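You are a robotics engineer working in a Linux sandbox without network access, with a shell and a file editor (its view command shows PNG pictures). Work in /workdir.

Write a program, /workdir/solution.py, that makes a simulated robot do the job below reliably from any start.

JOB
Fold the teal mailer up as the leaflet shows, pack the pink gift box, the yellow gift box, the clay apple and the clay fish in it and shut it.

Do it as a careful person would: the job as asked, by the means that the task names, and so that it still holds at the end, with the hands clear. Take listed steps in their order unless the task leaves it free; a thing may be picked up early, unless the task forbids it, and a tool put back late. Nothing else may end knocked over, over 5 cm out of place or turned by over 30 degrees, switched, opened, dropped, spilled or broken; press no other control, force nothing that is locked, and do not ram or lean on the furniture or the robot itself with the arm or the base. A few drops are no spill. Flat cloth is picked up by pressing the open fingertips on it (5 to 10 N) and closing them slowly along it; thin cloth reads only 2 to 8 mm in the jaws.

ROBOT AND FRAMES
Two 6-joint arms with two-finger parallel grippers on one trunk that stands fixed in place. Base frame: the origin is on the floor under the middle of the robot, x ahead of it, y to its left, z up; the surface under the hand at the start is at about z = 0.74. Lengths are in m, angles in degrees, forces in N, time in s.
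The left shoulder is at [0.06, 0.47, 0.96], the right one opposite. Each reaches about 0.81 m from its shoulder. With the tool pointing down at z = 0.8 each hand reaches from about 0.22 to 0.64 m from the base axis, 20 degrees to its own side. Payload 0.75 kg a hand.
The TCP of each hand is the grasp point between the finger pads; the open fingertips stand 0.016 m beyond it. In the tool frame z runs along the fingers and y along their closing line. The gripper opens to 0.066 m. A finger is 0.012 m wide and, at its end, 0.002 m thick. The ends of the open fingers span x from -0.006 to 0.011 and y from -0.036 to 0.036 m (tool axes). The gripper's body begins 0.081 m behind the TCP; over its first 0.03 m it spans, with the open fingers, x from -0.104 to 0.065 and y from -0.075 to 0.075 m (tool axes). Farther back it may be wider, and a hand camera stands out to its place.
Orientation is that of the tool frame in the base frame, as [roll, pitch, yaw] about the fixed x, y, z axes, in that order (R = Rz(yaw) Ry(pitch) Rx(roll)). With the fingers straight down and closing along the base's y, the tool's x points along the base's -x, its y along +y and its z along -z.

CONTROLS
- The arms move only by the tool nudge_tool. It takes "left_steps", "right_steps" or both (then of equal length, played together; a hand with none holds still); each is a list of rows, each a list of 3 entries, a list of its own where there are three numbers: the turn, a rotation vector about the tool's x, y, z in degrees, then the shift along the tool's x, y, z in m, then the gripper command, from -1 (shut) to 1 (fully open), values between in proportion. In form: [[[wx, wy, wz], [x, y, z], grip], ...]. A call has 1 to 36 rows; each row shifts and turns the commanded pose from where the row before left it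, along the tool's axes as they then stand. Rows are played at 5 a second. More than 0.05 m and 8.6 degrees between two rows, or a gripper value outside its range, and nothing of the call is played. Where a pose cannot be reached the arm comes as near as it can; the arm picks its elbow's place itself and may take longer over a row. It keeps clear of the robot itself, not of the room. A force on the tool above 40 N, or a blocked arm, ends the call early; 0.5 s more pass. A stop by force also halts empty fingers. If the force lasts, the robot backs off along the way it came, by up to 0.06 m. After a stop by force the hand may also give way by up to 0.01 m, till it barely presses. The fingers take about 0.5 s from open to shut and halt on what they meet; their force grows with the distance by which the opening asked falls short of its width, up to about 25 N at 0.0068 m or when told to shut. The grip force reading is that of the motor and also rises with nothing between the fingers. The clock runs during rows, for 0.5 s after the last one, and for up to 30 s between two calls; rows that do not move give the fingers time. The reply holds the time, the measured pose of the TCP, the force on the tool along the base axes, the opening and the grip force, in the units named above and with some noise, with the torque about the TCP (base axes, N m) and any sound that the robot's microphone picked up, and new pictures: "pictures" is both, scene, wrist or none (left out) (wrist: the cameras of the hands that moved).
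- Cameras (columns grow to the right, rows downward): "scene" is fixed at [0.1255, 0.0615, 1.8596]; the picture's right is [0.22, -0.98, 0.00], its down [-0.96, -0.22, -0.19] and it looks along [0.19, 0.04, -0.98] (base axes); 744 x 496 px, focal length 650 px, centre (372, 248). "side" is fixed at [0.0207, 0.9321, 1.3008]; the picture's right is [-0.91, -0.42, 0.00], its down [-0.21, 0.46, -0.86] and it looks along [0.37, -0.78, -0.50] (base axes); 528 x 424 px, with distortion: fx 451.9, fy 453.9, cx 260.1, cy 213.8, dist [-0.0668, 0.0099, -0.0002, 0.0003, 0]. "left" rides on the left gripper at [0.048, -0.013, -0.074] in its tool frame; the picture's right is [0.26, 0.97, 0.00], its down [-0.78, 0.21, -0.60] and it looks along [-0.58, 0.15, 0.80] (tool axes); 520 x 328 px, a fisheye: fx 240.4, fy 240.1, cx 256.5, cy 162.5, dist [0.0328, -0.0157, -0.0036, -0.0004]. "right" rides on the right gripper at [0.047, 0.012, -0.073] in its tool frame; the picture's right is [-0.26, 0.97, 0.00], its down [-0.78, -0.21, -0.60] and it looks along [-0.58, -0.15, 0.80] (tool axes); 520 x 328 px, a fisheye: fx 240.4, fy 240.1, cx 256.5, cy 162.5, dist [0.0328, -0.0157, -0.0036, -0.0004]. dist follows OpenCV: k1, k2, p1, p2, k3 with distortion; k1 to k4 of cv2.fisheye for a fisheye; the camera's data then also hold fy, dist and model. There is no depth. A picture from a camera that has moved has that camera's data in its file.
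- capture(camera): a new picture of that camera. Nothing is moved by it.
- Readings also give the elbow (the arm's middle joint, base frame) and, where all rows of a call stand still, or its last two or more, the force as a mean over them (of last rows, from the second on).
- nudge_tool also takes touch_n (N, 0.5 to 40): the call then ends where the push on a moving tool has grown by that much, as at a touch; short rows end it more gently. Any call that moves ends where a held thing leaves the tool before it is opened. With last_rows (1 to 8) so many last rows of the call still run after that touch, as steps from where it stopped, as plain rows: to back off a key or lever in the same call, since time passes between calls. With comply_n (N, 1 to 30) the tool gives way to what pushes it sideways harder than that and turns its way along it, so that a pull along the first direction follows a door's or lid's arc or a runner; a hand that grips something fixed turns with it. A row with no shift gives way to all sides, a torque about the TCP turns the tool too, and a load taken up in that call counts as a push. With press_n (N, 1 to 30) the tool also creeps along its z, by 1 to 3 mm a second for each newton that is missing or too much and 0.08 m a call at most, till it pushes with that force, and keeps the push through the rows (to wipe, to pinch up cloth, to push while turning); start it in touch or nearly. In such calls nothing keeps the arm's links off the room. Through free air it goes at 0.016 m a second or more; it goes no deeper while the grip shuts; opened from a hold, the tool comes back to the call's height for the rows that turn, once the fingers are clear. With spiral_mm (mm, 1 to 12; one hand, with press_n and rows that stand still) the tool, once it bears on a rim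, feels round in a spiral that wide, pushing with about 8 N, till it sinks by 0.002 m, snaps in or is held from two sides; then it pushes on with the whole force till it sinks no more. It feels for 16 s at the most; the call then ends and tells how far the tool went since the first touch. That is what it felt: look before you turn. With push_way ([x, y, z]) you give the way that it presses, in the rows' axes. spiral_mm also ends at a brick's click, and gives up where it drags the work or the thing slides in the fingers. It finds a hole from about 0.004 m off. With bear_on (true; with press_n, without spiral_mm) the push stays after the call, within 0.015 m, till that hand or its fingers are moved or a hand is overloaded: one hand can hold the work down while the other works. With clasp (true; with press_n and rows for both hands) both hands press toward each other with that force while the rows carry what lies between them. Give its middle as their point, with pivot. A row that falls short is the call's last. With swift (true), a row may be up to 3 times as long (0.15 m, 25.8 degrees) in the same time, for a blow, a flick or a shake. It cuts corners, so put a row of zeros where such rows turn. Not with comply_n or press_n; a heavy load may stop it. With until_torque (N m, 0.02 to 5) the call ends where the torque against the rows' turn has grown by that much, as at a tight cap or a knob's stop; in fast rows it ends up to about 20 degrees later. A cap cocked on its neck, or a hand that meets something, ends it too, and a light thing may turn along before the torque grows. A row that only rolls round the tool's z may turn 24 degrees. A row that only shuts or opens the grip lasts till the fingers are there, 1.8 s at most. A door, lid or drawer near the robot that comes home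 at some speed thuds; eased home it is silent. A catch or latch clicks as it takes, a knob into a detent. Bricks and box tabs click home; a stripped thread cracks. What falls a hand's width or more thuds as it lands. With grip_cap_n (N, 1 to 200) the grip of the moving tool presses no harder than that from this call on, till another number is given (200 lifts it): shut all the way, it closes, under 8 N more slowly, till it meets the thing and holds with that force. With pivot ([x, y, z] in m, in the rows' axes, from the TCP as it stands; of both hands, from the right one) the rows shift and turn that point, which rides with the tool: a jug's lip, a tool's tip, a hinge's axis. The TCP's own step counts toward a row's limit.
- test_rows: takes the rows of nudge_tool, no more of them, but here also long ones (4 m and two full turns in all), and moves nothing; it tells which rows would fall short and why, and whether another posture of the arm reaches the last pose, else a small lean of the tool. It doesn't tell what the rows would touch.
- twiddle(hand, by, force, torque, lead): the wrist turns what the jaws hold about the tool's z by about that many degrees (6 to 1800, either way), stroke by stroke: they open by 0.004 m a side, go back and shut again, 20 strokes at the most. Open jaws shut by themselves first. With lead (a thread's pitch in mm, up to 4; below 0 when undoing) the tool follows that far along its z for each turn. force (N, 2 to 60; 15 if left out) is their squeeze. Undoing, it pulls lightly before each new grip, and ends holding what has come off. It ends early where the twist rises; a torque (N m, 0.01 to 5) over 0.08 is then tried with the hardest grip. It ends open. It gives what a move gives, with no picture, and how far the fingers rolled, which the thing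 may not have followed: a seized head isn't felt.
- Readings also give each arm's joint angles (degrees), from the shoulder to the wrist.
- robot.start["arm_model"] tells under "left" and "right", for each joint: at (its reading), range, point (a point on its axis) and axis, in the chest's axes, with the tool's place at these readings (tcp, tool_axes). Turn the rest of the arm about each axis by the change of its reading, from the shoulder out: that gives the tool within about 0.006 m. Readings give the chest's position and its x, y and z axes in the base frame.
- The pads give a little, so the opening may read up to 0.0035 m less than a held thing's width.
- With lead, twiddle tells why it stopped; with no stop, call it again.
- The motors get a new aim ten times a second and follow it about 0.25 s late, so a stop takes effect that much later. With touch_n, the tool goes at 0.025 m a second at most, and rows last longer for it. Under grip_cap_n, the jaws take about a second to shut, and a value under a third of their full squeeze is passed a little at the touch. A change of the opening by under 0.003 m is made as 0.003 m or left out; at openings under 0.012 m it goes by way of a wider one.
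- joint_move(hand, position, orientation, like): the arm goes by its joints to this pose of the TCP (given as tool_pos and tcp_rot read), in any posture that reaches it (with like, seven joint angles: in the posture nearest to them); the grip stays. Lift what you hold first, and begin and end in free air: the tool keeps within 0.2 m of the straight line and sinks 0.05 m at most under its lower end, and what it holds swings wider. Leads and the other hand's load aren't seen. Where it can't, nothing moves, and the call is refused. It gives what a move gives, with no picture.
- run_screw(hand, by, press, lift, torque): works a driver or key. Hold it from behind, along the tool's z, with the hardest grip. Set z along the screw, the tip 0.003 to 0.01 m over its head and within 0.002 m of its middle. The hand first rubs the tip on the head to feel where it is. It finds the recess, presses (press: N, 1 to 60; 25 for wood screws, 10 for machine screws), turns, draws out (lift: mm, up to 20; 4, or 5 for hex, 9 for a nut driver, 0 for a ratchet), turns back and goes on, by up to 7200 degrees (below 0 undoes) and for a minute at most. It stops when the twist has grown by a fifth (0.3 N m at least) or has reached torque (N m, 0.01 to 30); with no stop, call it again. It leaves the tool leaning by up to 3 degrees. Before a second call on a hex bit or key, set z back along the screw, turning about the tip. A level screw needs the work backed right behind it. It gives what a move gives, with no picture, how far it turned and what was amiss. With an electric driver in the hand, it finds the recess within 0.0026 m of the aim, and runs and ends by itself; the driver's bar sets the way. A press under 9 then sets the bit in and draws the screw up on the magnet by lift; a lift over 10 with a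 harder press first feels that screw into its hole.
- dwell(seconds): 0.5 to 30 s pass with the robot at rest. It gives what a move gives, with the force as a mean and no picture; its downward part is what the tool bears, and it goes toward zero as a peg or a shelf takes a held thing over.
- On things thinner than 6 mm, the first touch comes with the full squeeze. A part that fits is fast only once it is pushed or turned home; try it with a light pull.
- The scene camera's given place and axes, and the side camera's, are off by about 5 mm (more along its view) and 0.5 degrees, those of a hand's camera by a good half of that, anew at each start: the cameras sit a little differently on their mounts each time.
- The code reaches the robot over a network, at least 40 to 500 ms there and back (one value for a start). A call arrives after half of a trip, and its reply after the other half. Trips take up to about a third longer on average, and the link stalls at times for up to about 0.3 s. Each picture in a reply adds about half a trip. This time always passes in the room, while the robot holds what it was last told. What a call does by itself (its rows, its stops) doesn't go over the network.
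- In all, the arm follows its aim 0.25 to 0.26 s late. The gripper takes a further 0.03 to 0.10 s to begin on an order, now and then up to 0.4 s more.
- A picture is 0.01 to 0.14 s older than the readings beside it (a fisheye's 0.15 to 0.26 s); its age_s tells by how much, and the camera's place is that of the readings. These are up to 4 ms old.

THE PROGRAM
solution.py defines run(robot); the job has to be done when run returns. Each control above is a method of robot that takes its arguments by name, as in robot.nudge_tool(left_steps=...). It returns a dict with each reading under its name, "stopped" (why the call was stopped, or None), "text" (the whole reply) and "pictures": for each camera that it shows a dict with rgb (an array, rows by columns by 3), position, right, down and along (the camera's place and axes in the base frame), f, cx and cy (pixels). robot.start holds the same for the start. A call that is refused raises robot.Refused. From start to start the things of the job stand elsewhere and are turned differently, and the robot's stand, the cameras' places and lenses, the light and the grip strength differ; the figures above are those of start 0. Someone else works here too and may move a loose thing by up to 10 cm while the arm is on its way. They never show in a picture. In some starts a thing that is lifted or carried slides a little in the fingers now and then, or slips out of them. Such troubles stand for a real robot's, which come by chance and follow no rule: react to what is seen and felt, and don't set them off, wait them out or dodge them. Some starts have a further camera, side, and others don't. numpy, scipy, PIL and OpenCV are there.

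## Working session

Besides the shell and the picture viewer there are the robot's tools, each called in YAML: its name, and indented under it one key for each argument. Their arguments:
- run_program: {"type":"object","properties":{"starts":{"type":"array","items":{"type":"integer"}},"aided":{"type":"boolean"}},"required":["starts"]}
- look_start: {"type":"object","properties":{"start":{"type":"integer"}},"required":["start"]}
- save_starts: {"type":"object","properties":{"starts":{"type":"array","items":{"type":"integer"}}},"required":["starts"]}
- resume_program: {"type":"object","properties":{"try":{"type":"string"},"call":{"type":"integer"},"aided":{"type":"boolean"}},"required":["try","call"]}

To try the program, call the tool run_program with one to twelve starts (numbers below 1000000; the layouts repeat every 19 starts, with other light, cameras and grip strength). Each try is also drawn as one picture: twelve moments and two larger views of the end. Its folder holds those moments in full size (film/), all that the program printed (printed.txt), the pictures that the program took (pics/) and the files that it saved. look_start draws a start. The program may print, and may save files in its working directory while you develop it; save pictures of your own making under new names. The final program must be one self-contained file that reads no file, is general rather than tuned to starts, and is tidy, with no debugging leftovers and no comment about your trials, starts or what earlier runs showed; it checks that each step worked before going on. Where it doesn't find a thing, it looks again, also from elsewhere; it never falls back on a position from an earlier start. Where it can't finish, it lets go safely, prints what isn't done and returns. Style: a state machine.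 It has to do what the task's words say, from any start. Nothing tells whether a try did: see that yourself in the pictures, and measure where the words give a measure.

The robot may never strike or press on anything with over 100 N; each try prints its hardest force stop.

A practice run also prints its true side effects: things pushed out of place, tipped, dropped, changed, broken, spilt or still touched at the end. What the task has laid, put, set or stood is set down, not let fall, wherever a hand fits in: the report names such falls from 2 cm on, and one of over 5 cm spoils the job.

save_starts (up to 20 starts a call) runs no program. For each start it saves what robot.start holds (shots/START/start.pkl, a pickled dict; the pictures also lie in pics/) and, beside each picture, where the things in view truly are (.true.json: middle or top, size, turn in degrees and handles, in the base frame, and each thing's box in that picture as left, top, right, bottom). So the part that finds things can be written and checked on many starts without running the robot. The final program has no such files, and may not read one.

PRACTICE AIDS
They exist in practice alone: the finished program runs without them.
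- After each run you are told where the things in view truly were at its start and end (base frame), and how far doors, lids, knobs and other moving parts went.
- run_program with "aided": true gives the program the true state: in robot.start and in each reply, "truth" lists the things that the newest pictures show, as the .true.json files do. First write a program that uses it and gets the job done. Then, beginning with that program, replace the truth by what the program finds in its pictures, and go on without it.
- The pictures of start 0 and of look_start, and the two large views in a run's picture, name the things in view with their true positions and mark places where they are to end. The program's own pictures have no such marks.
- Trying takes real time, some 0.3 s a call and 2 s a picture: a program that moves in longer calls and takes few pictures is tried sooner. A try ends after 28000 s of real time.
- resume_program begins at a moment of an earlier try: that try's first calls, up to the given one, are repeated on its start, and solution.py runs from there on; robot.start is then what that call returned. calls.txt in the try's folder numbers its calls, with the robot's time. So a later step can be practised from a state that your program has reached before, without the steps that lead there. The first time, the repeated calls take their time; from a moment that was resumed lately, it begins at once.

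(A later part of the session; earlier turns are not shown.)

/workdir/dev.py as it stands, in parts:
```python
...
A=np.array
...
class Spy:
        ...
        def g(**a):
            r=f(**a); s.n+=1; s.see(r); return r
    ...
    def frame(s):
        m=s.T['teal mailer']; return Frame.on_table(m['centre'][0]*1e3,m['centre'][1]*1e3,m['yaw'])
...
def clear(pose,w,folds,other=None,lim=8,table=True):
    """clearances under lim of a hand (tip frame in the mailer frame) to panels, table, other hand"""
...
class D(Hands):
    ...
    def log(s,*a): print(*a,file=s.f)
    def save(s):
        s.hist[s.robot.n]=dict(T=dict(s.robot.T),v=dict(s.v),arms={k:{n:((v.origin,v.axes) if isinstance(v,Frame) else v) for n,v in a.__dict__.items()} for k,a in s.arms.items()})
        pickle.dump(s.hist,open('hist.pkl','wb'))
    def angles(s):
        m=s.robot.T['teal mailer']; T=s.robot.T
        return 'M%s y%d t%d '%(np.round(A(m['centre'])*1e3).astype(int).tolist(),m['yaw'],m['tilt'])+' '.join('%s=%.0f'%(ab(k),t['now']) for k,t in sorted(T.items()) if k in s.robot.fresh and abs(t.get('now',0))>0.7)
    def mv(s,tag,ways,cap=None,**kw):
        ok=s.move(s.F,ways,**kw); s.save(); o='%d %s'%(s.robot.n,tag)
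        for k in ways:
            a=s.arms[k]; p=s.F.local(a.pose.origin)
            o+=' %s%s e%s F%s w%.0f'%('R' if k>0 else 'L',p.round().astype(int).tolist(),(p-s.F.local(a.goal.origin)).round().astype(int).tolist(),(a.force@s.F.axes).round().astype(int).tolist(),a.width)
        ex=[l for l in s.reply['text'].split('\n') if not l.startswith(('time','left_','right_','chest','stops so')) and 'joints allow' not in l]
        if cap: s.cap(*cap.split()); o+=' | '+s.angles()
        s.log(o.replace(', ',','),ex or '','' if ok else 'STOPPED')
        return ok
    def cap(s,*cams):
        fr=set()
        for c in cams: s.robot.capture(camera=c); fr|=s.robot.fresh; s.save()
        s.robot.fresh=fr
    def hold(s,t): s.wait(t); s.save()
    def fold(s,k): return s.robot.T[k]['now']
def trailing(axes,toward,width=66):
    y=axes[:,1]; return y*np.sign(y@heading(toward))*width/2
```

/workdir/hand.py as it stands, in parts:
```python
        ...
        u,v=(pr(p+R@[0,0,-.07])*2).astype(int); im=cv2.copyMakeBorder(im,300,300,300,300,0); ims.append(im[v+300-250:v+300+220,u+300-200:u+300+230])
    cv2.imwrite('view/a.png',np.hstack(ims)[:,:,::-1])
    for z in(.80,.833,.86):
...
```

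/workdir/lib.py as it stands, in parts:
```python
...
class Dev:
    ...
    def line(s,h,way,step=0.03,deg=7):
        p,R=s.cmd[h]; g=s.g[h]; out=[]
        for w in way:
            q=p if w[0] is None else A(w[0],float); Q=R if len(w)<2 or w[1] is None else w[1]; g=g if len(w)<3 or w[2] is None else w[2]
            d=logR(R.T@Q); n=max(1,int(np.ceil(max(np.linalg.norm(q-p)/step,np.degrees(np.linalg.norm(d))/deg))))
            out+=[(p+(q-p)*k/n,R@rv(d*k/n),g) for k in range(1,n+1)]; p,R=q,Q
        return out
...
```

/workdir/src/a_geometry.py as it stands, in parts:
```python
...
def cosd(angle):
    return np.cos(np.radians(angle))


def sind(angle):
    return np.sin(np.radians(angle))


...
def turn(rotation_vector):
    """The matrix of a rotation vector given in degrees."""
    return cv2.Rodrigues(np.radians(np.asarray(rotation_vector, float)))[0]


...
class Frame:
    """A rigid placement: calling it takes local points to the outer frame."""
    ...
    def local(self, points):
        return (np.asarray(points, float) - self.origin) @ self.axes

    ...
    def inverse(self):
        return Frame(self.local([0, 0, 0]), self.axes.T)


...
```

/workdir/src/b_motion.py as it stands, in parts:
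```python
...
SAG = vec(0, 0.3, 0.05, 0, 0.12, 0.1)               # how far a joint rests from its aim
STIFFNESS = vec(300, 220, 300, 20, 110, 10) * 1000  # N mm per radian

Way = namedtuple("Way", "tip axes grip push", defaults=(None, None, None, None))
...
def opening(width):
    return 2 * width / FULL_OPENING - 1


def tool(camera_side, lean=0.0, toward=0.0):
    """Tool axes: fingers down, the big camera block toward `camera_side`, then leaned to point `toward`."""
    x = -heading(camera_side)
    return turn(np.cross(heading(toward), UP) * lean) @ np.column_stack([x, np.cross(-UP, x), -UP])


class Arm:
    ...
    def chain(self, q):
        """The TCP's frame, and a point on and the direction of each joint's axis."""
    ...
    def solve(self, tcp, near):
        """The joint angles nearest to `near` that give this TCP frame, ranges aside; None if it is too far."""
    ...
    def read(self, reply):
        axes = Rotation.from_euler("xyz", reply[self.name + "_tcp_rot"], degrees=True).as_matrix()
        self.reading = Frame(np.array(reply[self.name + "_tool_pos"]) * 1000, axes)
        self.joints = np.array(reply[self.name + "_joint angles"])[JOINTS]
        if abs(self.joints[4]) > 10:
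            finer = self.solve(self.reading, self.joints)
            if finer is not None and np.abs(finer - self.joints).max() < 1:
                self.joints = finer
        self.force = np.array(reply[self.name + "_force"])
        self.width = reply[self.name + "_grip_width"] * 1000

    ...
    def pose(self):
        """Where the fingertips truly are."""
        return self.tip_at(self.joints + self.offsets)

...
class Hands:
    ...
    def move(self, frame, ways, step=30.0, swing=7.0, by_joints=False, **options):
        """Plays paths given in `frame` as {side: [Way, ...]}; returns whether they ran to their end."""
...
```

```bash
cd /workdir && cat >> dev.py <<'E'
V=vec; Z=V(0,0,0)
def _chk(s,folds=None,lim=5):
    if folds: s.v.setdefault('fo',{}).update(folds)
    fo=dict(s.v.get('fo',{})); I=s.F.inverse(); W={k:(a.grip+1)*33 for k,a in s.arms.items()}; P={k:I@a.goal for k,a in s.arms.items()}
    s.log('      R:',clear(P[1],W[1],fo,(P[-1],W[-1]),lim=lim),' L:',clear(P[-1],W[-1],fo,lim=lim),' q',*[s.arms[k].aim.round().astype(int).tolist() for k in(1,-1)])
D.chk=_chk
class DryBot:
    def __init__(s): s.start=pickle.load(open('/workdir/shots/14/start.pkl','rb'))
    def __getattr__(s,k): return lambda **a:{}
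def dry(run):
    """runs an experiment without the robot: reach and clearances only"""
    os.makedirs('/tmp/dry',exist_ok=True); os.chdir('/tmp/dry')
    def play(s,c,**k):
        for a in s.arms.values(): a.joints=a.aim-a.offsets
        s.reply={'text':''}; return True
    D.play=play; D.wait=lambda s,t:None; D.dry=True; D.log=lambda s,*a:print(*a)
    D.mv=lambda s,tag,ways,cap=None,**kw:(print(tag),s.move(s.F,ways,**kw))[1]
    run(DryBot())
D.dry=False
def _re(s,*cams):
    if not s.dry:
        if cams: s.cap(*cams)
        s.F=s.robot.frame()
D.re=_re
E
cat > solution.py <<'E'
import sys; sys.path.insert(0,'/workdir')
from dev import *
def run(robot):
    d=D(robot,14,('022',50)); d.re(); d.v['fo']={'front':19,'back':21,'right front ear':22,'right back ear':22}
    RH=tool(0,40,0); W=26
    d.mv('up',{-1:[Way(V(-25,8,70),push=Z)],1:[Way(V(170,20,130))]})
    R=turn([10,0,0])@tool(180,35,180); f=lambda v,z:V(24,v,z)+trailing(R,90,W)
    d.mv('a',{-1:[Way(V(0,30,60),RH,opening(40))],1:[Way(f(-124,90),R,opening(W))]},by_joints=True)
    d.mv('dn',{-1:[Way(V(0,30,20)),Way(V(0,30,6),push=V(0,0,-14))],1:[Way(f(-124,30)),Way(f(-121,9))]},step=20); d.chk()
    d.mv('push',{1:[Way(f(-108,10),push=V(0,2,0)),Way(f(-95,24),push=V(0,5,0)),Way(f(-80,38)),Way(f(-61,44),push=V(0,4,0))]},step=5,cap='right'); d.chk({'front':90})
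    arc=lambda a,r=44:Way(f(-59-r*cosd(a)-2*sind(a),1.5+r*sind(a)-2*cosd(a)+4),push=4*V(0,sind(a),cosd(a)))
    d.mv('over',{1:[arc(a) for a in(105,120)]},step=6,cap='right'); d.chk({'front':120})
    d.mv('over',{1:[arc(a) for a in(135,148)]},step=6,cap='right side'); d.chk({'front':143})
    d.hold(10)
    d.mv('back',{1:[arc(a)._replace(push=Z) for a in(135,120,105,90,75,60)]+[Way(f(-90,100))]},step=12,cap='right'); d.chk({'front':83})
    d.re()
    R=turn([-10,0,0])@tool(180,45,180); g=lambda p:V(*p)+trailing(R,270)
    d.mv('a',{-1:[Way(V(0,30,80),push=Z),Way(V(-45,-3,80),grip=opening(40)),Way(V(-45,-3,20)),Way(V(-45,-3,6),push=V(0,0,-14))],1:[Way(V(140,0,140),grip=OPEN),Way(g((125,222,110)),R)]}); d.chk()
    def wing(a,r=157,under=14):
        c=V(108,59+r*cosd(a),1.5+r*sind(a)); return g(c+V(0,2*sind(a),-2*cosd(a))+R[:,2]*under*1.4)
    d.mv('dn',{1:[Way(wing(21,168))]},step=15,cap='right'); d.chk()
    d.mv('push',{1:[Way(wing(a,153)) for a in(22,30,40,50)]},step=8,cap='right'); d.chk({'back':50})
    d.mv('push',{1:[Way(wing(a,153)) for a in(60,70,80)]},step=8,cap='right side'); d.chk({'back':80})
if __name__=='__main__': dry(run)
E
python3 solution.py
```

```text
up
a
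dn
      R: fin-1/F:-1  L: fin+1/B:-0 fin-1/B:-0 fin+1/table:2 fin-1/table:2 fin+1/K:4  q [62, 33, 114, 106, 9, -135] [43, 46, 89, 64, 31, -99]
push
      R: fin+1/F:0  L: fin+1/B:-0 fin-1/B:-0 fin+1/table:2 fin-1/table:2 fin+1/K:4  q [55, 31, 107, 59, 15, -94] [43, 46, 89, 64, 31, -99]
over
      R: fin+1/F:1  L: fin+1/B:-0 fin-1/B:-0 fin+1/table:2 fin-1/table:2 fin+1/K:4  q [52, 33, 103, 55, 18, -92] [43, 46, 89, 64, 31, -99]
over
      R: fin+1/F:-1  L: fin-1/F:-2 fin+1/B:-0 fin-1/B:-0 fin+1/table:2 fin-1/table:2 fin+1/K:4  q [51, 36, 100, 57, 18, -95] [43, 46, 89, 64, 31, -99]
back
      R:   L: fin+1/B:-0 fin-1/B:-0 fin+1/table:2 fin-1/table:2 fin+1/K:4  q [58, 22, 110, 39, 18, -71] [43, 46, 89, 64, 31, -99]
a
      R:   L: fin+1/B:-0 fin-1/B:-0 fin+1/table:2 fin-1/table:2  q [21, 56, 48, 48, 73, -79] [42, 39, 104, 78, 29, -115]
dn
      R: fin-1/rw:3  L: fin+1/B:-0 fin-1/B:-0 fin+1/table:2 fin-1/table:2  q [24, 63, 47, 49, 67, -81] [42, 39, 104, 78, 29, -115]
push
      R: fin-1/rw:-3  L: fin+1/B:-0 fin-1/B:-0 fin+1/table:2 fin-1/table:2  q [27, 45, 71, 52, 61, -85] [42, 39, 104, 78, 29, -115]
push
      R: fin-1/rw:0 fin-1/L:5  L: rail/lw:-1 fin+1/B:-0 fin-1/B:-0 rail2/lw:2 fin+1/table:2 fin-1/table:2 rail/L:2 rail2/L:4  q [31, 30, 90, 55, 56, -87] [42, 39, 104, 78, 29, -115]
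```

```bash
cd /workdir && python3 - <<'E'
s=open('solution.py').read()
s=s.replace("f=lambda v,z:V(24,v,z)+trailing(R,90,W)","f=lambda v,z,w=W:V(24,v,z)+trailing(R,90,w)")
s=s.replace("V(0,30,60),RH,opening(40))],1:[Way(f(-124,90),R,opening(W))]","V(0,35,60),RH,opening(28))],1:[Way(f(-124,90,66),R,OPEN)]")
s=s.replace("V(0,30,","V(0,35,").replace("f(-124,30)),Way(f(-121,9))","f(-124,30,66)),Way(f(-121,9,66))")
s=s.replace("f(-108,10),push=V(0,2,0)),Way(f(-95,24),push=V(0,5,0)),Way(f(-80,38)),Way(f(-61,44),push","f(-108,10,66),push=V(0,2,0)),Way(f(-95,24,66),push=V(0,5,0)),Way(f(-80,38,46),grip=opening(46)),Way(f(-61,44),grip=opening(W),push")
s=s.replace("V(-45,-3,","V(-45,-12,")
open('solution.py','w').write(s)
E
python3 solution.py | cut -c1-150
```

```text
up
a
dn
      R:   L: fin+1/B:-0 fin-1/B:-0 fin+1/table:2 fin-1/table:2 fin+1/K:4  q [59, 33, 112, 92, 10, -123] [43, 46, 88, 63, 31, -98]
push
      R: fin+1/F:0  L: fin+1/B:-0 fin-1/B:-0 fin+1/table:2 fin-1/table:2 fin+1/K:4  q [55, 31, 107, 59, 15, -94] [43, 46, 88, 63, 31, -98]
over
      R: fin+1/F:1  L: fin+1/B:-0 fin-1/B:-0 fin+1/table:2 fin-1/table:2 fin+1/K:4  q [52, 33, 103, 55, 18, -92] [43, 46, 88, 63, 31, -98]
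over
      R: fin+1/F:-1  L: fin+1/B:-0 fin-1/B:-0 fin+1/table:2 fin-1/table:2 fin+1/K:4  q [51, 36, 100, 57, 18, -95] [43, 46, 88, 63, 31, -98]
back
      R:   L: fin+1/B:-0 fin-1/B:-0 fin+1/table:2 fin-1/table:2 fin+1/K:4  q [58, 22, 110, 39, 18, -71] [43, 46, 88, 63, 31, -98]
a
      R:   L: fin+1/B:-0 fin-1/B:-0 fin+1/table:2 fin-1/table:2  q [21, 56, 48, 48, 73, -79] [43, 38, 106, 80, 28, -117]
dn
      R: fin-1/rw:3  L: fin+1/B:-0 fin-1/B:-0 fin+1/table:2 fin-1/table:2  q [24, 63, 47, 49, 67, -81] [43, 38, 106, 80, 28, -117]
push
      R: fin-1/rw:-3  L: fin+1/B:-0 fin-1/B:-0 fin+1/table:2 fin-1/table:2  q [27, 45, 71, 52, 61, -85] [43, 38, 106, 80, 28, -117]
push
      R: fin-1/rw:0 fin-1/L:5  L: fin+1/B:-0 fin-1/B:-0 fin+1/table:2 fin-1/table:2  q [31, 30, 90, 55, 56, -87] [43, 38, 106, 80, 28, -117]
```

resume_program:
  try: "022_start14"
  call: 50
  aided: true

```text
start 14: the program ran to its end; ended at 151 s after 21 calls; force stops 0; side effects: mailer is still touched; mailer right dust is still touched; picture: runs/024_start14/film.png
truly, at the start (base frame, m): teal mailer middle [0.339, 0.064, 0.741], turned -83.0 degrees; pink gift box middle [0.525, -0.199, 0.749], turned 72.0 degrees; teal mailer inside top [0.343, 0.064, 0.743], turned -83.0 degrees; yellow gift box middle [0.371, -0.387, 0.749], turned -4.0 degrees; clay apple middle [0.308, 0.327, 0.749], turned -77.0 degrees; clay fish middle [0.536, 0.374, 0.75], turned 1.0 degrees; teal mailer left back ear middle [0.413, 0.189, 0.741], turned to 0.0 degrees (shut 90.0, open 0.0); teal mailer left inner wall middle [0.318, 0.251, 0.741], turned to 0.0 degrees (shut 90.0, open 0.0); teal mailer left wall top middle [0.321, 0.219, 0.741], turned to 0.0 degrees (shut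 90.0, open 0.0); teal mailer left outer wall middle [0.325, 0.186, 0.741], turned to -0.0 degrees (shut 90.0, open 0.0); teal mailer left lid wing middle [0.503, 0.187, 0.741], turned to 0.0 degrees (shut 90.0, open 0.0); teal mailer right front ear middle [0.266, -0.062, 0.741], turned to -0.0 degrees (shut 90.0, open 0.0); teal mailer right outer wall middle [0.353, -0.059, 0.741], turned to -0.0 degrees (shut 90.0, open 0.0); teal mailer right wall top middle [0.357, -0.091, 0.741], turned to 0.0 degrees (shut 90.0, open 0.0); teal mailer back wall middle [0.427, 0.074, 0.741], turned to -0.0 degrees (shut 90.0, open 0.0); teal mailer right inner wall middle [0.36, -0.123, 0.741], turned to 0.0 degrees (shut 90.0, open 0.0)
truly, at the end (base frame, m): teal mailer middle [0.379, 0.012, 0.741], turned -88.0 degrees; pink gift box middle [0.525, -0.199, 0.749], turned 72.0 degrees; teal mailer inside top [0.383, 0.012, 0.743], turned -88.0 degrees; yellow gift box middle [0.371, -0.387, 0.749], turned -4.0 degrees; clay apple middle [0.308, 0.327, 0.749], turned -77.0 degrees; clay fish middle [0.536, 0.374, 0.75], turned 1.0 degrees; teal mailer right lid wing middle [0.471, -0.089, 0.855], turned to 2.5 degrees (shut 90.0, open 0.0); teal mailer left outer wall middle [0.374, 0.134, 0.742], turned to 0.0 degrees (shut 90.0, open 0.0); teal mailer front wall middle [0.303, 0.009, 0.766], turned to 55.7 degrees (shut 90.0, open 0.0); teal mailer left front ear middle [0.3, 0.125, 0.765], turned to 0.0 degrees (shut 90.0, open 0.0); teal mailer back wall middle [0.447, 0.014, 0.769], turned to 70.7 degrees (shut 90.0, open 0.0); teal mailer left back ear middle [0.443, 0.13, 0.768], turned to 0.1 degrees (shut 90.0, open 0.0); teal mailer left wall top middle [0.373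, 0.167, 0.742], turned to 0.1 degrees (shut 90.0, open 0.0); teal mailer lid middle [0.468, 0.015, 0.854], turned to 8.1 degrees (shut 90.0, open 0.0); teal mailer tuck flap middle [0.485, 0.015, 0.935], turned to -0.0 degrees (shut 90.0, open 0.0); teal mailer right back ear middle [0.442, -0.1, 0.771], turned to 21.6 degrees (shut 90.0, open 0.0)
truly, parts that move: teal mailer left back ear turns from 90 (shut) to 0 (open) degrees: 0 at the start, 0 to 0.1 on the way, 0.1 at the end; teal mailer left inner wall turns from 90 (shut) to 0 (open) degrees: 0 at the start, 0 to 0 on the way, -0 at the end; teal mailer left wall top turns from 90 (shut) to 0 (open) degrees: 0 at the start, 0 to 0.1 on the way, 0.1 at the end; teal mailer left outer wall turns from 90 (shut) to 0 (open) degrees: -0 at the start, -0 to 0.2 on the way, 0 at the end; teal mailer left lid wing turns from 90 (shut) to 0 (open) degrees: 0 at the start, 0 to 0.1 on the way, 0.1 at the end; teal mailer right front ear turns from 90 (shut) to 0 (open) degrees: -0 at the start, -0 to 22.4 on the way, 20.6 at the end; teal mailer right outer wall turns from 90 (shut) to 0 (open) degrees: -0 at the start, -0 to 0.1 on the way, 0 at the end; teal mailer right wall top turns from 90 (shut) to 0 (open) degrees: 0 at the start, 0 to 0.1 on the way, 0.1 at the end
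```

```bash
cd /workdir && ./lg | grep -v '^   '
```

```text
/workdir/runs/024_start14
51 up L[-26,9,66] e[-1,1,-4] F[-2,-2,-2] w66 R[170,21,134] e[0,1,4] F[-1,2,-1] w14  
52 a L[-1,36,59] e[-1,1,-1] F[2,1,-2] w27 R[27,-89,97] e[3,3,1] F[4,-3,-1] w65  
53 dn L[-3,36,7] e[-3,1,1] F[-8,-7,24] w27 R[23,-87,17] e[-1,1,2] F[1,-2,0] w65  
54 push R[20,-56,47] e[-4,-8,1] F[1,-4,-1] w27 | M[375,11,741] y-89 t0 K=21 F=79 rbe=22 rfe=22  
56 over R[18,-44,46] e[-6,-18,-1] F[4,-10,0] w28 | M[375,11,742] y-89 t0 K=21 F=96 rbe=22 rfe=22  
58 over R[9,-40,33] e[-15,-30,0] F[4,-11,4] w28 | M[379,12,741] y-89 t0 K=21 F=96 rbe=22 rfe=22  
62 back R[23,-76,106] e[-1,1,3] F[-2,2,-2] w26 | M[381,11,741] y-88 t0 K=20 F=56 rbe=22 rfe=21  
64 a L[-48,-13,7] e[-3,-1,1] F[-7,-4,22] w40 R[123,192,109] e[-2,2,-6] F[-5,16,-1] w66  
65 dn R[93,181,49] e[-1,0,-2] F[3,-10,0] w66 | M[379,12,741] y-88 t0 K=20 F=56 rbe=22  
67 push R[97,128,106] e[3,4,-3] F[-1,2,-3] w66 | M[379,12,741] y-88 t0 K=44 F=56 L=6 rbe=22 rw=1  
69 push R[97,59,144] e[3,6,0] F[-3,8,-2] w66 | M[379,12,741] y-88 t0 K=71 F=56 L=8 rbe=22 rw=2  
```

```bash
cd /workdir
python3 - <<'E'
s=open('/workdir/dev.py').read()
s=s.replace("""        ok=s.move(s.F,ways,**kw); s.save();""","""        ok=s.move(s.F,ways,**kw)
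        for a in s.arms.values(): a.torque=A(s.reply[a.name+'_wrist_torque'])
        s.save();""")
open('/workdir/dev.py','w').write(s)
E
cat > solution.py <<'E'
import sys; sys.path.insert(0,'/workdir')
from dev import *
def run(robot):
    d=D(robot,14,('020',6)); d.re()
    RH=tool(0,40,0); W=26
    R=tool(180,5,90); f=lambda v,z,w=66,R=R:V(24,v,z)+trailing(R,90,w)
    d.mv('a',{-1:[Way(V(5,35,60),RH,opening(28))],1:[Way(f(-127,90),R,OPEN)]},by_joints=True)
    d.mv('dn',{-1:[Way(V(5,35,20)),Way(V(5,35,6),push=V(0,0,-16))],1:[Way(f(-127,15)),Way(f(-127,0),push=V(0,0,-2))]},step=20); d.chk()
    d.mv('in',{1:[Way(f(-117.5,0))]},step=3)
    for F in(5,10,15,18): d.mv('F%d'%F,{1:[Way(push=V(0,F,-2)),Way(),Way()],-1:[Way(push=V(0,-F/3,-16))]})
    edge=lambda a,F:Way(f(-59-58.5*cosd(a),58.5*sind(a)),push=V(0,F,1))
    d.mv('lift',{1:[edge(2,18),edge(12,18),edge(20,12),edge(30,8)]},step=2,cap='right')
    if d.dry or d.fold('front')>10:
        R2=turn([10,0,0])@tool(180,35,180)
        d.mv('push',{1:[Way(f(-95,30),push=V(0,6,0)),Way(f(-80,38,46,R2),R2,opening(46)),Way(f(-61,44,W,R2),grip=opening(W))],-1:[Way(push=V(0,0,-16))]},step=5,cap='right'); d.chk({'front':90})
        arc=lambda a,r=44:Way(f(-59-r*cosd(a)-2*sind(a),1.5+r*sind(a)-2*cosd(a)+4,W,R2),push=6*V(0,sind(a),cosd(a)))
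        d.mv('over',{1:[arc(a) for a in(105,120)]},step=6,cap='right'); d.chk({'front':120})
        d.mv('over',{1:[arc(a) for a in(135,148)]},step=6,cap='right side'); d.chk({'front':143})
        d.hold(10); d.cap('right'); d.log(d.angles())
        d.mv('back',{1:[arc(a)._replace(push=Z) for a in(135,120,105,90,75,60)]+[Way(f(-90,100,W,R2))]},step=12,cap='right'); d.chk({'front':83})
if __name__=='__main__': dry(run)
E
python3 solution.py | cut -c1-190
```

```text
a
dn
      R: fin+1/table:-0 fin-1/F:3 fin-1/B:3  L: fin+1/B:1 fin-1/B:1 fin-1/table:2 fin+1/table:2 fin+1/K:5  q [67, 44, 82, -6, 52, -21] [44, 47, 87, 63, 31, -97]
in
F5
F10
F15
F18
lift
push
      R: fin+1/F:0  L: fin+1/B:1 fin-1/B:1 fin-1/table:2 fin+1/table:2 fin+1/K:5  q [55, 31, 108, 61, 15, -95] [44, 47, 87, 63, 31, -97]
over
      R: fin+1/F:1  L: fin+1/B:1 fin-1/B:1 fin-1/table:2 fin+1/table:2 fin+1/K:5  q [52, 33, 104, 57, 17, -93] [44, 47, 87, 63, 31, -97]
over
      R: fin+1/F:-1  L: fin+1/B:1 fin-1/B:1 fin-1/table:2 fin+1/table:2 fin+1/K:5  q [51, 36, 101, 59, 18, -96] [44, 47, 87, 63, 31, -97]
M[369, 8, 742] y-89 t0 
back
      R:   L: fin+1/B:1 fin-1/B:1 fin-1/table:2 fin+1/table:2 fin+1/K:5  q [58, 21, 111, 40, 17, -71] [44, 47, 87, 63, 31, -97]
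```

resume_program:
  try: "020_start14"
  call: 6
  aided: true

```text
start 14: the program ran to its end; ended at 35 s after 9 calls; force stops 0; side effects: mailer is still touched; picture: runs/025_start14/film.png
truly, at the start (base frame, m): teal mailer middle [0.339, 0.064, 0.741], turned -83.0 degrees; pink gift box middle [0.525, -0.199, 0.749], turned 72.0 degrees; teal mailer inside top [0.343, 0.064, 0.743], turned -83.0 degrees; yellow gift box middle [0.371, -0.387, 0.749], turned -4.0 degrees; clay apple middle [0.308, 0.327, 0.749], turned -77.0 degrees; clay fish middle [0.536, 0.374, 0.75], turned 1.0 degrees; teal mailer left back ear middle [0.413, 0.189, 0.741], turned to 0.0 degrees (shut 90.0, open 0.0); teal mailer left inner wall middle [0.318, 0.251, 0.741], turned to 0.0 degrees (shut 90.0, open 0.0); teal mailer left wall top middle [0.321, 0.219, 0.741], turned to 0.0 degrees (shut 90.0, open 0.0); teal mailer left outer wall middle [0.325, 0.186, 0.741], turned to -0.0 degrees (shut 90.0, open 0.0); teal mailer left lid wing middle [0.503, 0.187, 0.741], turned to 0.0 degrees (shut 90.0, open 0.0); teal mailer right front ear middle [0.266, -0.062, 0.741], turned to -0.0 degrees (shut 90.0, open 0.0); teal mailer right outer wall middle [0.353, -0.059, 0.741], turned to -0.0 degrees (shut 90.0, open 0.0); teal mailer right wall top middle [0.357, -0.091, 0.741], turned to 0.0 degrees (shut 90.0, open 0.0); teal mailer back wall middle [0.427, 0.074, 0.741], turned to -0.0 degrees (shut 90.0, open 0.0); teal mailer right inner wall middle [0.36, -0.123, 0.741], turned to 0.0 degrees (shut 90.0, open 0.0)
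truly, at the end (base frame, m): teal mailer middle [0.377, 0.009, 0.741], turned -88.0 degrees; pink gift box middle [0.525, -0.199, 0.749], turned 72.0 degrees; teal mailer inside top [0.381, 0.009, 0.743], turned -88.0 degrees; yellow gift box middle [0.371, -0.387, 0.749], turned -4.0 degrees; clay apple middle [0.308, 0.327, 0.749], turned -77.0 degrees; clay fish middle [0.536, 0.374, 0.75], turned 1.0 degrees; teal mailer back wall middle [0.466, 0.011, 0.742], turned to 0.0 degrees (shut 90.0, open 0.0); teal mailer front wall middle [0.289, 0.006, 0.742], turned to 0.0 degrees (shut 90.0, open 0.0); teal mailer right front ear middle [0.294, -0.11, 0.742], turned to 0.0 degrees (shut 90.0, open 0.0); teal mailer left outer wall middle [0.373, 0.131, 0.742], turned to 0.1 degrees (shut 90.0, open 0.0); teal mailer left back ear middle [0.461, 0.127, 0.742], turned to 0.1 degrees (shut 90.0, open 0.0); teal mailer right outer wall middle [0.381, -0.114, 0.742], turned to 0.0 degrees (shut 90.0, open 0.0); teal mailer right back ear middle [0.468, -0.105, 0.742], turned to 0.0 degrees (shut 90.0, open 0.0); teal mailer lid middle [0.553, 0.014, 0.742], turned to -0.0 degrees (shut 90.0, open 0.0); teal mailer left front ear middle [0.286, 0.122, 0.742], turned to 0.0 degrees (shut 90.0, open 0.0); teal mailer left wall top middle [0.372, 0.164, 0.742], turned to 0.1 degrees (shut 90.0, open 0.0)
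truly, parts that move: teal mailer left back ear turns from 90 (shut) to 0 (open) degrees: 0 at the start, 0 to 0.1 on the way, 0.1 at the end; teal mailer left inner wall turns from 90 (shut) to 0 (open) degrees: 0 at the start, 0 to 0 on the way, 0 at the end; teal mailer left wall top turns from 90 (shut) to 0 (open) degrees: 0 at the start, 0 to 0.1 on the way, 0.1 at the end; teal mailer left outer wall turns from 90 (shut) to 0 (open) degrees: -0 at the start, -0 to 0.1 on the way, 0.1 at the end; teal mailer left lid wing turns from 90 (shut) to 0 (open) degrees: 0 at the start, 0 to 0 on the way, 0 at the end; teal mailer right front ear turns from 90 (shut) to 0 (open) degrees: -0 at the start, -0 to -0 on the way, 0 at the end; teal mailer right outer wall turns from 90 (shut) to 0 (open) degrees: -0 at the start, -0 to 0.1 on the way, 0 at the end; teal mailer right wall top turns from 90 (shut) to 0 (open) degrees: 0 at the start, 0 to 0.1 on the way, 0.1 at the end
```

```bash
cd /workdir && ./lg | grep -v '^   '
```

```text
/workdir/runs/025_start14
7 a L[4,36,58] e[-1,1,-2] F[1,0,-1] w27 R[24,-94,93] e[0,0,0] F[1,-1,0] w66  
8 dn L[0,36,8] e[-5,1,2] F[-7,-7,24] w27 R[24,-93,2] e[0,1,-1] F[1,-1,0] w66  
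9 in R[23,-87,2] e[-1,-3,-1] F[-3,1,4] w66  
10 F5 R[23,-87,2] e[-1,-2,-1] F[-1,-3,1] w66 L[0,36,8] e[-5,1,2] F[-4,-3,24] w27  
11 F10 R[21,-86,3] e[-3,-2,0] F[-4,-5,6] w66 L[1,37,8] e[-4,2,2] F[-5,-2,24] w27  
12 F15 R[20,-86,4] e[-4,-2,1] F[0,-10,2] w66 L[0,37,7] e[-5,2,1] F[-2,0,23] w27  
13 F18 R[21,-83,5] e[-3,2,2] F[4,-11,0] w66 L[-1,39,8] e[-6,4,2] F[-5,-1,23] w26  
14 lift R[28,-58,37] e[4,19,5] F[4,-2,-1] w66 | M[377,9,741] y-88 t0   
```

```bash
cd /workdir && cat > an4.py <<'E'
from dev import *
import matplotlib
E
python3 -c "import matplotlib" 2>&1; cat > an4.py <<'E'
from dev import *
st=pickle.load(open('shots/14/start.pkl','rb')); arms={s:Arm(s,st) for s in SIDES}
rows=[]; seen=set()
for h in sorted(glob.glob('runs/*/hist.pkl')):
    H=pickle.load(open(h,'rb'))
    for n,d in H.items():
        for s,a in arms.items():
            if 'last' in d:
                L=d['last']; 
                if a.name+'_tool_pos' not in L: continue
                a.read(L); T=A(L[a.name+'_wrist_torque']); p,R=d['cmd'][a.name]; cmd=Frame(p*1e3,R); q=a.joints; F=a.force
            else:
                x=d['arms'][s]
                if 'torque' not in x: continue
                cmd=Frame(*x['command']); q=x['joints']; F=x['force']; T=x['torque']
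            key=(s,tuple(F),tuple(T))
            if key in seen or abs(q[4])<12: continue
            seen.add(key); qc=a.solve(cmd,q)
            if qc is None or np.abs(qc-q).max()<0.01 or np.abs(qc-q).max()>25: continue
            tcp,pts,ln=a.chain(q); tau=-(np.cross(ln,tcp.origin-pts)@F/1e3+ln@T)
            rows.append(np.r_[int(h[5:8]),s,qc-q,tau])
rows=A(rows); print(len(rows))
img=np.full((600,1200,3),255,np.uint8)
for j in range(6):
    x,y=rows[:,2+j],rows[:,8+j]
    r=least_squares(lambda p:p[0]*x+p[1]-y,[1,0],loss='cauchy',f_scale=np.std(y)/5); print(j,'Nm/rad',round(np.degrees(r.x[0]),1),'c',r.x[1].round(3),'med res',np.median(np.abs(r.fun)).round(3),'range',x.min().round(1),x.max().round(1),y.min().round(1),y.max().round(1))
    sx,sy=np.percentile(np.abs(x),99.5),np.percentile(np.abs(y),99.5); ox,oy=200+400*(j%3),150+300*(j//3)
    cv2.line(img,(ox-190,oy),(ox+190,oy),(0,0,0)); cv2.line(img,(ox,oy-140),(ox,oy+140),(0,0,0)); cv2.putText(img,'j%d %.1fdeg %.2fNm'%(j,sx,sy),(ox-190,oy-125),0,.5,(0,0,0))
    for a_,b_,r_ in zip(x,y,rows): cv2.circle(img,(int(ox+a_/sx*180),int(oy-b_/sy*135)),2,(0,0,255) if r_[0]>=25 else (255,0,0),-1)
cv2.imwrite('view/a.png',img)
E
python3 an4.py
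```

```text
Traceback (most recent call last):
  File "<string>", line 1, in <module>
    import matplotlib
ModuleNotFoundError: No module named 'matplotlib'
1120
0 Nm/rad 4.7 c -0.033 med res 0.188 range -3.7 4.0 -4.4 3.6
1 Nm/rad 52.2 c -0.2 med res 0.385 range -8.8 5.9 -3.4 12.7
2 Nm/rad 144.6 c 0.595 med res 0.681 range -2.1 20.4 -3.7 6.4
3 Nm/rad 1.6 c -0.028 med res 0.109 range -12.8 3.3 -1.9 1.3
4 Nm/rad 5.4 c 0.089 med res 0.324 range -16.4 1.7 -2.9 2.5
5 Nm/rad 1.4 c -0.013 med res 0.031 range -15.5 2.4 -0.3 0.2
```

View /workdir/view/a.png

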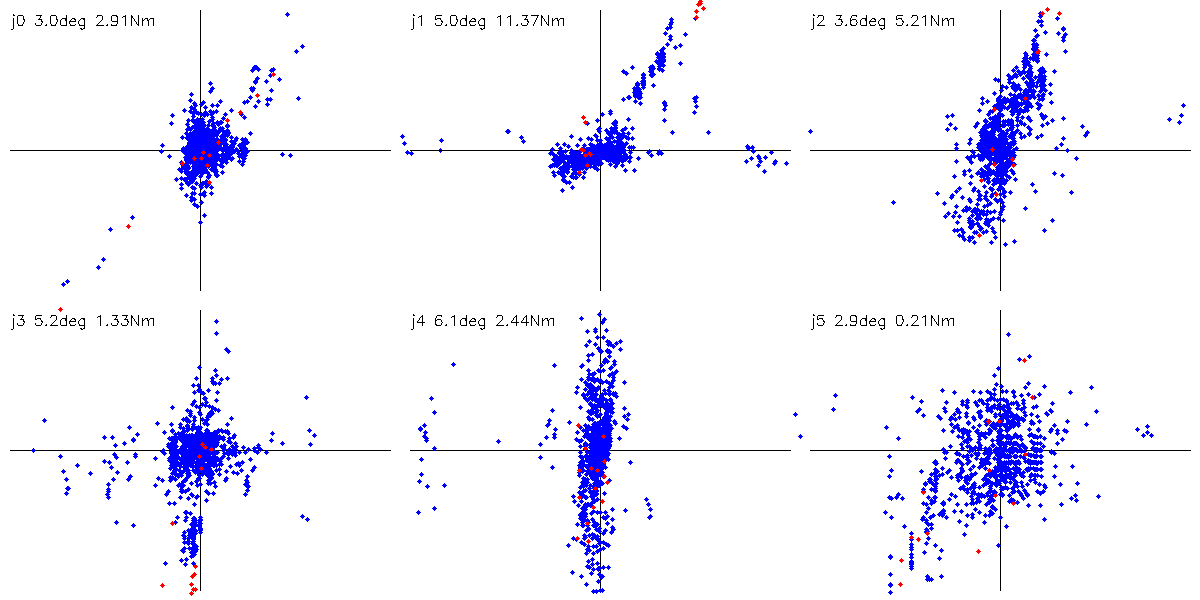

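```bash
cd /workdir && cat >> an4.py <<'E'
good=(np.abs(rows[:,2:8])<[4.5,4,2,1.5,1.5,3]).all(1); R=rows[good]
np.set_printoptions(linewidth=200,precision=2,suppress=True)
for j,edges in enumerate([[-5,-2.5,-1.5,-.8,-.3,0,.3,.8,1.3,2,5],[-4,-1,0,1,2,3,5,7,9,11,14],[-4,-2,-1,0,1,2,3,4,5,7],[-2,-1.1,-.8,-.5,-.2,0,.2,.5,.8,2],[-3,-2,-1.5,-1,-.5,0,.5,1,1.5,3],[-.3,-.15,-.1,-.05,0,.05,.1,.2]]):
    print('j',j)
    for a,b in zip(edges,edges[1:]):
        m=(R[:,8+j]>a)&(R[:,8+j]<=b)
        if m.sum(): print('   tau %.2f n=%d dq %.2f sd %.2f'%(R[m,8+j].mean(),m.sum(),np.median(R[m,2+j]),R[m,2+j].std()))
print(rows[rows[:,0]==25])
E
python3 an4.py | tail -n +8
```

```text
j 0
   tau -2.93 n=4 dq -2.25 sd 0.25
   tau -1.82 n=4 dq -1.34 sd 0.64
   tau -0.99 n=20 dq -0.09 sd 0.26
   tau -0.46 n=120 dq -0.02 sd 0.18
   tau -0.12 n=389 dq 0.02 sd 0.24
   tau 0.12 n=324 dq 0.03 sd 0.23
   tau 0.48 n=142 dq 0.06 sd 0.21
   tau 1.00 n=32 dq 0.28 sd 0.51
   tau 1.57 n=18 dq 0.94 sd 0.30
   tau 2.85 n=5 dq 1.71 sd 0.46
j 1
   tau -1.51 n=114 dq -0.70 sd 0.41
   tau -0.39 n=524 dq 0.01 sd 0.43
   tau 0.23 n=185 dq 0.15 sd 0.31
   tau 1.46 n=40 dq 0.41 sd 0.30
   tau 2.43 n=11 dq 0.43 sd 0.40
   tau 4.60 n=41 dq 1.05 sd 0.18
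   tau 6.02 n=61 dq 1.20 sd 0.22
   tau 7.67 n=63 dq 1.70 sd 0.12
   tau 10.21 n=11 dq 1.98 sd 0.14
   tau 11.95 n=8 dq 2.77 sd 0.07
j 2
   tau -2.73 n=90 dq -0.44 sd 0.32
   tau -1.48 n=63 dq -0.13 sd 0.30
   tau -0.37 n=231 dq -0.06 sd 0.22
   tau 0.34 n=325 dq -0.18 sd 0.23
   tau 1.59 n=151 dq 0.25 sd 0.30
   tau 2.50 n=112 dq 0.61 sd 0.25
   tau 3.49 n=58 dq 0.68 sd 0.17
   tau 4.42 n=20 dq 0.76 sd 0.25
   tau 5.50 n=8 dq 1.05 sd 0.19
j 3
   tau -1.25 n=11 dq -0.23 sd 0.33
   tau -0.91 n=55 dq -0.21 sd 0.12
   tau -0.71 n=49 dq -0.17 sd 0.23
   tau -0.29 n=109 dq -0.04 sd 0.63
   tau -0.08 n=426 dq -0.05 sd 0.44
   tau 0.07 n=323 dq -0.05 sd 0.44
   tau 0.32 n=59 dq -0.10 sd 0.39
   tau 0.63 n=21 dq 0.24 sd 0.27
   tau 1.03 n=5 dq 0.48 sd 0.29
j 4
   tau -2.27 n=23 dq -0.12 sd 0.28
   tau -1.69 n=35 dq -0.24 sd 0.31
   tau -1.26 n=56 dq -0.42 sd 0.34
   tau -0.71 n=73 dq -0.21 sd 0.25
   tau -0.19 n=260 dq -0.06 sd 0.22
   tau 0.21 n=402 dq 0.02 sd 0.23
   tau 0.76 n=106 dq 0.02 sd 0.27
   tau 1.20 n=61 dq -0.05 sd 0.37
   tau 1.87 n=42 dq 0.15 sd 0.35
j 5
   tau -0.19 n=29 dq -1.42 sd 0.31
   tau -0.12 n=38 dq -1.15 sd 0.53
   tau -0.07 n=161 dq -0.26 sd 0.56
   tau -0.02 n=405 dq 0.02 sd 0.46
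   tau 0.02 n=304 dq 0.02 sd 0.38
   tau 0.07 n=113 dq -0.00 sd 0.40
   tau 0.13 n=8 dq 0.22 sd 0.22
[[25.    1.   -0.1  -0.27 -0.11  0.16 -0.07 -0.19 -0.18 -0.37 -0.55  0.02 -0.36  0.04]
 [25.   -1.    0.13 -0.4  -0.15  0.09  0.12  0.52 -0.33 -0.49  0.03  0.06  0.24  0.08]
 [25.    1.    0.02 -0.28  0.27  0.32 -0.3  -0.01 -0.18 -0.29 -0.58  0.   -0.33  0.04]
 [25.   -1.    0.16  2.69  0.75 -0.16 -0.4  -1.58 -0.7  11.67  3.76 -1.22 -1.65 -0.24]
 [25.    1.   -0.29 -0.41  0.51 -0.   -0.72  0.39 -0.29  2.32  2.   -0.06  0.44  0.14]
 [25.   -1.    0.17  2.68  0.78 -0.14 -0.41 -1.59 -0.11 11.16  3.82 -1.14 -1.32 -0.21]
 [25.    1.   -1.19 -0.46  0.25 -0.79 -0.7   0.21 -1.64 -0.06 -0.36 -0.72 -0.37 -0.08]
 [25.   -1.    0.32  2.75  0.86 -0.19 -0.22 -1.57  0.15 12.22  5.27 -1.37 -1.04 -0.17]
 [25.    1.   -2.34 -0.45 -0.12 -1.1  -0.51  0.4  -3.43  2.74  1.57 -1.33  0.03 -0.01]
 [25.   -1.    0.47  2.8   0.96 -0.25  0.08 -1.3   0.63 12.46  5.43 -1.32 -0.93 -0.14]
 [25.    1.   -3.4  -0.51 -0.37 -1.61 -0.71 -0.07 -4.43  0.08 -1.19 -1.82 -0.86 -0.07]
 [25.   -1.    0.67  2.8   1.14 -0.24  0.15 -1.23  0.82 12.73  6.43 -1.41 -0.48 -0.07]
 [25.    1.   -3.72 -0.59 -0.42 -1.53 -0.77 -0.34 -4.16 -1.88 -3.31 -1.86 -1.61 -0.16]
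 [25.   -1.    0.96  2.87  1.2  -0.23  0.27 -1.42  1.17 11.92  5.27 -1.24 -0.59 -0.13]
 [25.    1.    0.05 -0.34 -0.07  0.04 -0.17 -0.17 -0.06 -1.32 -1.72 -0.18 -0.7  -0.03]
 [25.   -1.    1.23  2.79  1.33 -0.13  0.15 -1.16  1.62 12.35  6.11 -1.37 -0.2  -0.13]]
```

```bash
cd /workdir && sed -i 's/STIFFNESS = vec(300, 220, 300, 20, 110, 10) \* 1000/STIFFNESS = vec(72, 270, 260, 90, 150, 10) * 1000/' src/b_motion.py && python3 - <<'E'
s=open('solution.py').read()
s=s.replace("for F in(5,10,15,18): d.mv('F%d'%F,{1:[Way(push=V(0,F,-2)),Way(),Way()],-1:[Way(push=V(0,-F/3,-16))]})","for F in(4,8,11): d.mv('F%d'%F,{1:[Way(push=V(0,F,-3)),Way(),Way()],-1:[Way(push=V(0,-F/2,-20))]})")
s=s.replace("edge(2,18),edge(12,18),edge(20,12),edge(30,8)","edge(2,11),edge(12,11),edge(20,9),edge(30,6)").replace("-16","-20").replace("push=V(0,6,0)","push=V(0,4,0)").replace("push=6*V","push=4*V")
open('solution.py','w').write(s)
E
```

```text
(no output)
```

resume_program:
  try: "020_start14"
  call: 6
  aided: true

```text
start 14: the program ran to its end; ended at 33 s after 8 calls; force stops 0; side effects: mailer is still touched; picture: runs/026_start14/film.png
truly, at the start (base frame, m): teal mailer middle [0.339, 0.064, 0.741], turned -83.0 degrees; pink gift box middle [0.525, -0.199, 0.749], turned 72.0 degrees; teal mailer inside top [0.343, 0.064, 0.743], turned -83.0 degrees; yellow gift box middle [0.371, -0.387, 0.749], turned -4.0 degrees; clay apple middle [0.308, 0.327, 0.749], turned -77.0 degrees; clay fish middle [0.536, 0.374, 0.75], turned 1.0 degrees; teal mailer left back ear middle [0.413, 0.189, 0.741], turned to 0.0 degrees (shut 90.0, open 0.0); teal mailer left inner wall middle [0.318, 0.251, 0.741], turned to 0.0 degrees (shut 90.0, open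 0.0); teal mailer left wall top middle [0.321, 0.219, 0.741], turned to 0.0 degrees (shut 90.0, open 0.0); teal mailer left outer wall middle [0.325, 0.186, 0.741], turned to -0.0 degrees (shut 90.0, open 0.0); teal mailer left lid wing middle [0.503, 0.187, 0.741], turned to 0.0 degrees (shut 90.0, open 0.0); teal mailer right front ear middle [0.266, -0.062, 0.741], turned to -0.0 degrees (shut 90.0, open 0.0); teal mailer right outer wall middle [0.353, -0.059, 0.741], turned to -0.0 degrees (shut 90.0, open 0.0); teal mailer right wall top middle [0.357, -0.091, 0.741], turned to 0.0 degrees (shut 90.0, open 0.0); teal mailer back wall middle [0.427, 0.074, 0.741], turned to -0.0 degrees (shut 90.0, open 0.0); teal mailer right inner wall middle [0.36, -0.123, 0.741], turned to 0.0 degrees (shut 90.0, open 0.0)
truly, at the end (base frame, m): teal mailer middle [0.371, 0.005, 0.741], turned -89.0 degrees; pink gift box middle [0.525, -0.199, 0.749], turned 72.0 degrees; teal mailer inside top [0.375, 0.005, 0.743], turned -89.0 degrees; yellow gift box middle [0.371, -0.387, 0.749], turned -4.0 degrees; clay apple middle [0.308, 0.327, 0.749], turned -77.0 degrees; clay fish middle [0.536, 0.374, 0.75], turned 1.0 degrees; teal mailer back wall middle [0.46, 0.007, 0.742], turned to 0.0 degrees (shut 90.0, open 0.0); teal mailer front wall middle [0.283, 0.003, 0.742], turned to 0.2 degrees (shut 90.0, open 0.0); teal mailer right front ear middle [0.287, -0.113, 0.742], turned to 0.0 degrees (shut 90.0, open 0.0); teal mailer left outer wall middle [0.369, 0.128, 0.742], turned to 0.0 degrees (shut 90.0, open 0.0); teal mailer left back ear middle [0.456, 0.123, 0.742], turned to 0.1 degrees (shut 90.0, open 0.0); teal mailer right outer wall middle [0.374, -0.118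, 0.742], turned to 0.0 degrees (shut 90.0, open 0.0); teal mailer right back ear middle [0.461, -0.109, 0.742], turned to 0.0 degrees (shut 90.0, open 0.0); teal mailer lid middle [0.547, 0.009, 0.742], turned to -0.0 degrees (shut 90.0, open 0.0); teal mailer left wall top middle [0.368, 0.161, 0.742], turned to 0.1 degrees (shut 90.0, open 0.0); teal mailer right wall top middle [0.375, -0.15, 0.742], turned to 0.1 degrees (shut 90.0, open 0.0)
truly, parts that move: teal mailer left back ear turns from 90 (shut) to 0 (open) degrees: 0 at the start, 0 to 0.1 on the way, 0.1 at the end; teal mailer left inner wall turns from 90 (shut) to 0 (open) degrees: 0 at the start, 0 to 0 on the way, 0 at the end; teal mailer left wall top turns from 90 (shut) to 0 (open) degrees: 0 at the start, 0 to 0.1 on the way, 0.1 at the end; teal mailer left outer wall turns from 90 (shut) to 0 (open) degrees: -0 at the start, -0 to -0 on the way, 0 at the end; teal mailer left lid wing turns from 90 (shut) to 0 (open) degrees: 0 at the start, 0 to 0 on the way, 0 at the end; teal mailer right front ear turns from 90 (shut) to 0 (open) degrees: -0 at the start, -0 to -0 on the way, 0 at the end; teal mailer right outer wall turns from 90 (shut) to 0 (open) degrees: -0 at the start, -0 to -0 on the way, 0 at the end; teal mailer right wall top turns from 90 (shut) to 0 (open) degrees: 0 at the start, 0 to 0.1 on the way, 0.1 at the end
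```

```bash
cd /workdir && ./lg | grep -v '^   '
```

```text
/workdir/runs/026_start14
7 a L[4,36,58] e[-1,1,-2] F[1,0,-1] w27 R[24,-94,93] e[0,0,0] F[1,-1,0] w66  
8 dn L[2,35,8] e[-3,0,2] F[-6,-5,24] w27 R[24,-93,2] e[0,1,-1] F[2,-1,0] w66  
9 in R[24,-87,2] e[0,-3,-1] F[5,-2,1] w66  
10 F4 R[25,-86,2] e[1,-1,-1] F[4,-6,2] w66 L[2,36,8] e[-3,1,2] F[-5,1,25] w27  
11 F8 R[25,-86,2] e[1,-1,-1] F[4,-9,1] w66 L[2,36,8] e[-3,1,2] F[-4,4,23] w27  
12 F11 R[25,-85,2] e[1,-1,-1] F[-5,-7,5] w66 L[1,36,7] e[-4,1,1] F[-6,1,23] w27  
13 lift R[32,-56,34] e[8,21,2] F[-2,1,-1] w66 | M[371,5,741] y-89 t0   
```

```bash
cd /workdir && cat > solution.py <<'E'
import sys; sys.path.insert(0,'/workdir')
from dev import *
def run(robot):
    d=D(robot,14,('026',8))
    for lean,F in((5,11),(12,11),(0,11),(12,6)):
        d.re('right'); R=tool(180,lean,90); f=lambda v,z,w=66,R=R:V(24,v,z)+trailing(R,90,w)
        d.mv('lean %d F %d'%(lean,F),{1:[Way(f(-127,20),R,push=Z),Way(f(-127,0),push=V(0,0,-2)),Way(f(-117.5,0)),Way(push=V(0,F,-2)),Way(),Way()],-1:[Way(),Way(),Way(),Way(push=V(0,-F/2,-20))]},step=8,cap='right')
        for z in(2,4,6,8,11,14,18):
            d.mv('z%d'%z,{1:[Way(f(-59-np.sqrt(58.5**2-z*z),z),push=V(0,F,0))]},step=2,cap='right')
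            a=d.arms[1]; tip=d.F.local(a.pose.origin)-trailing(R,90)
            d.log('        tip',tip.round(1),'edge z',round(58.5*sind(d.fold('front')),1),d.fold('front'))
            if tip[1]>-108: break
        d.mv('off',{1:[Way(f(-112,25),push=Z)],-1:[Way(push=V(0,0,-20))]})
E
```

```text
(no output)
```

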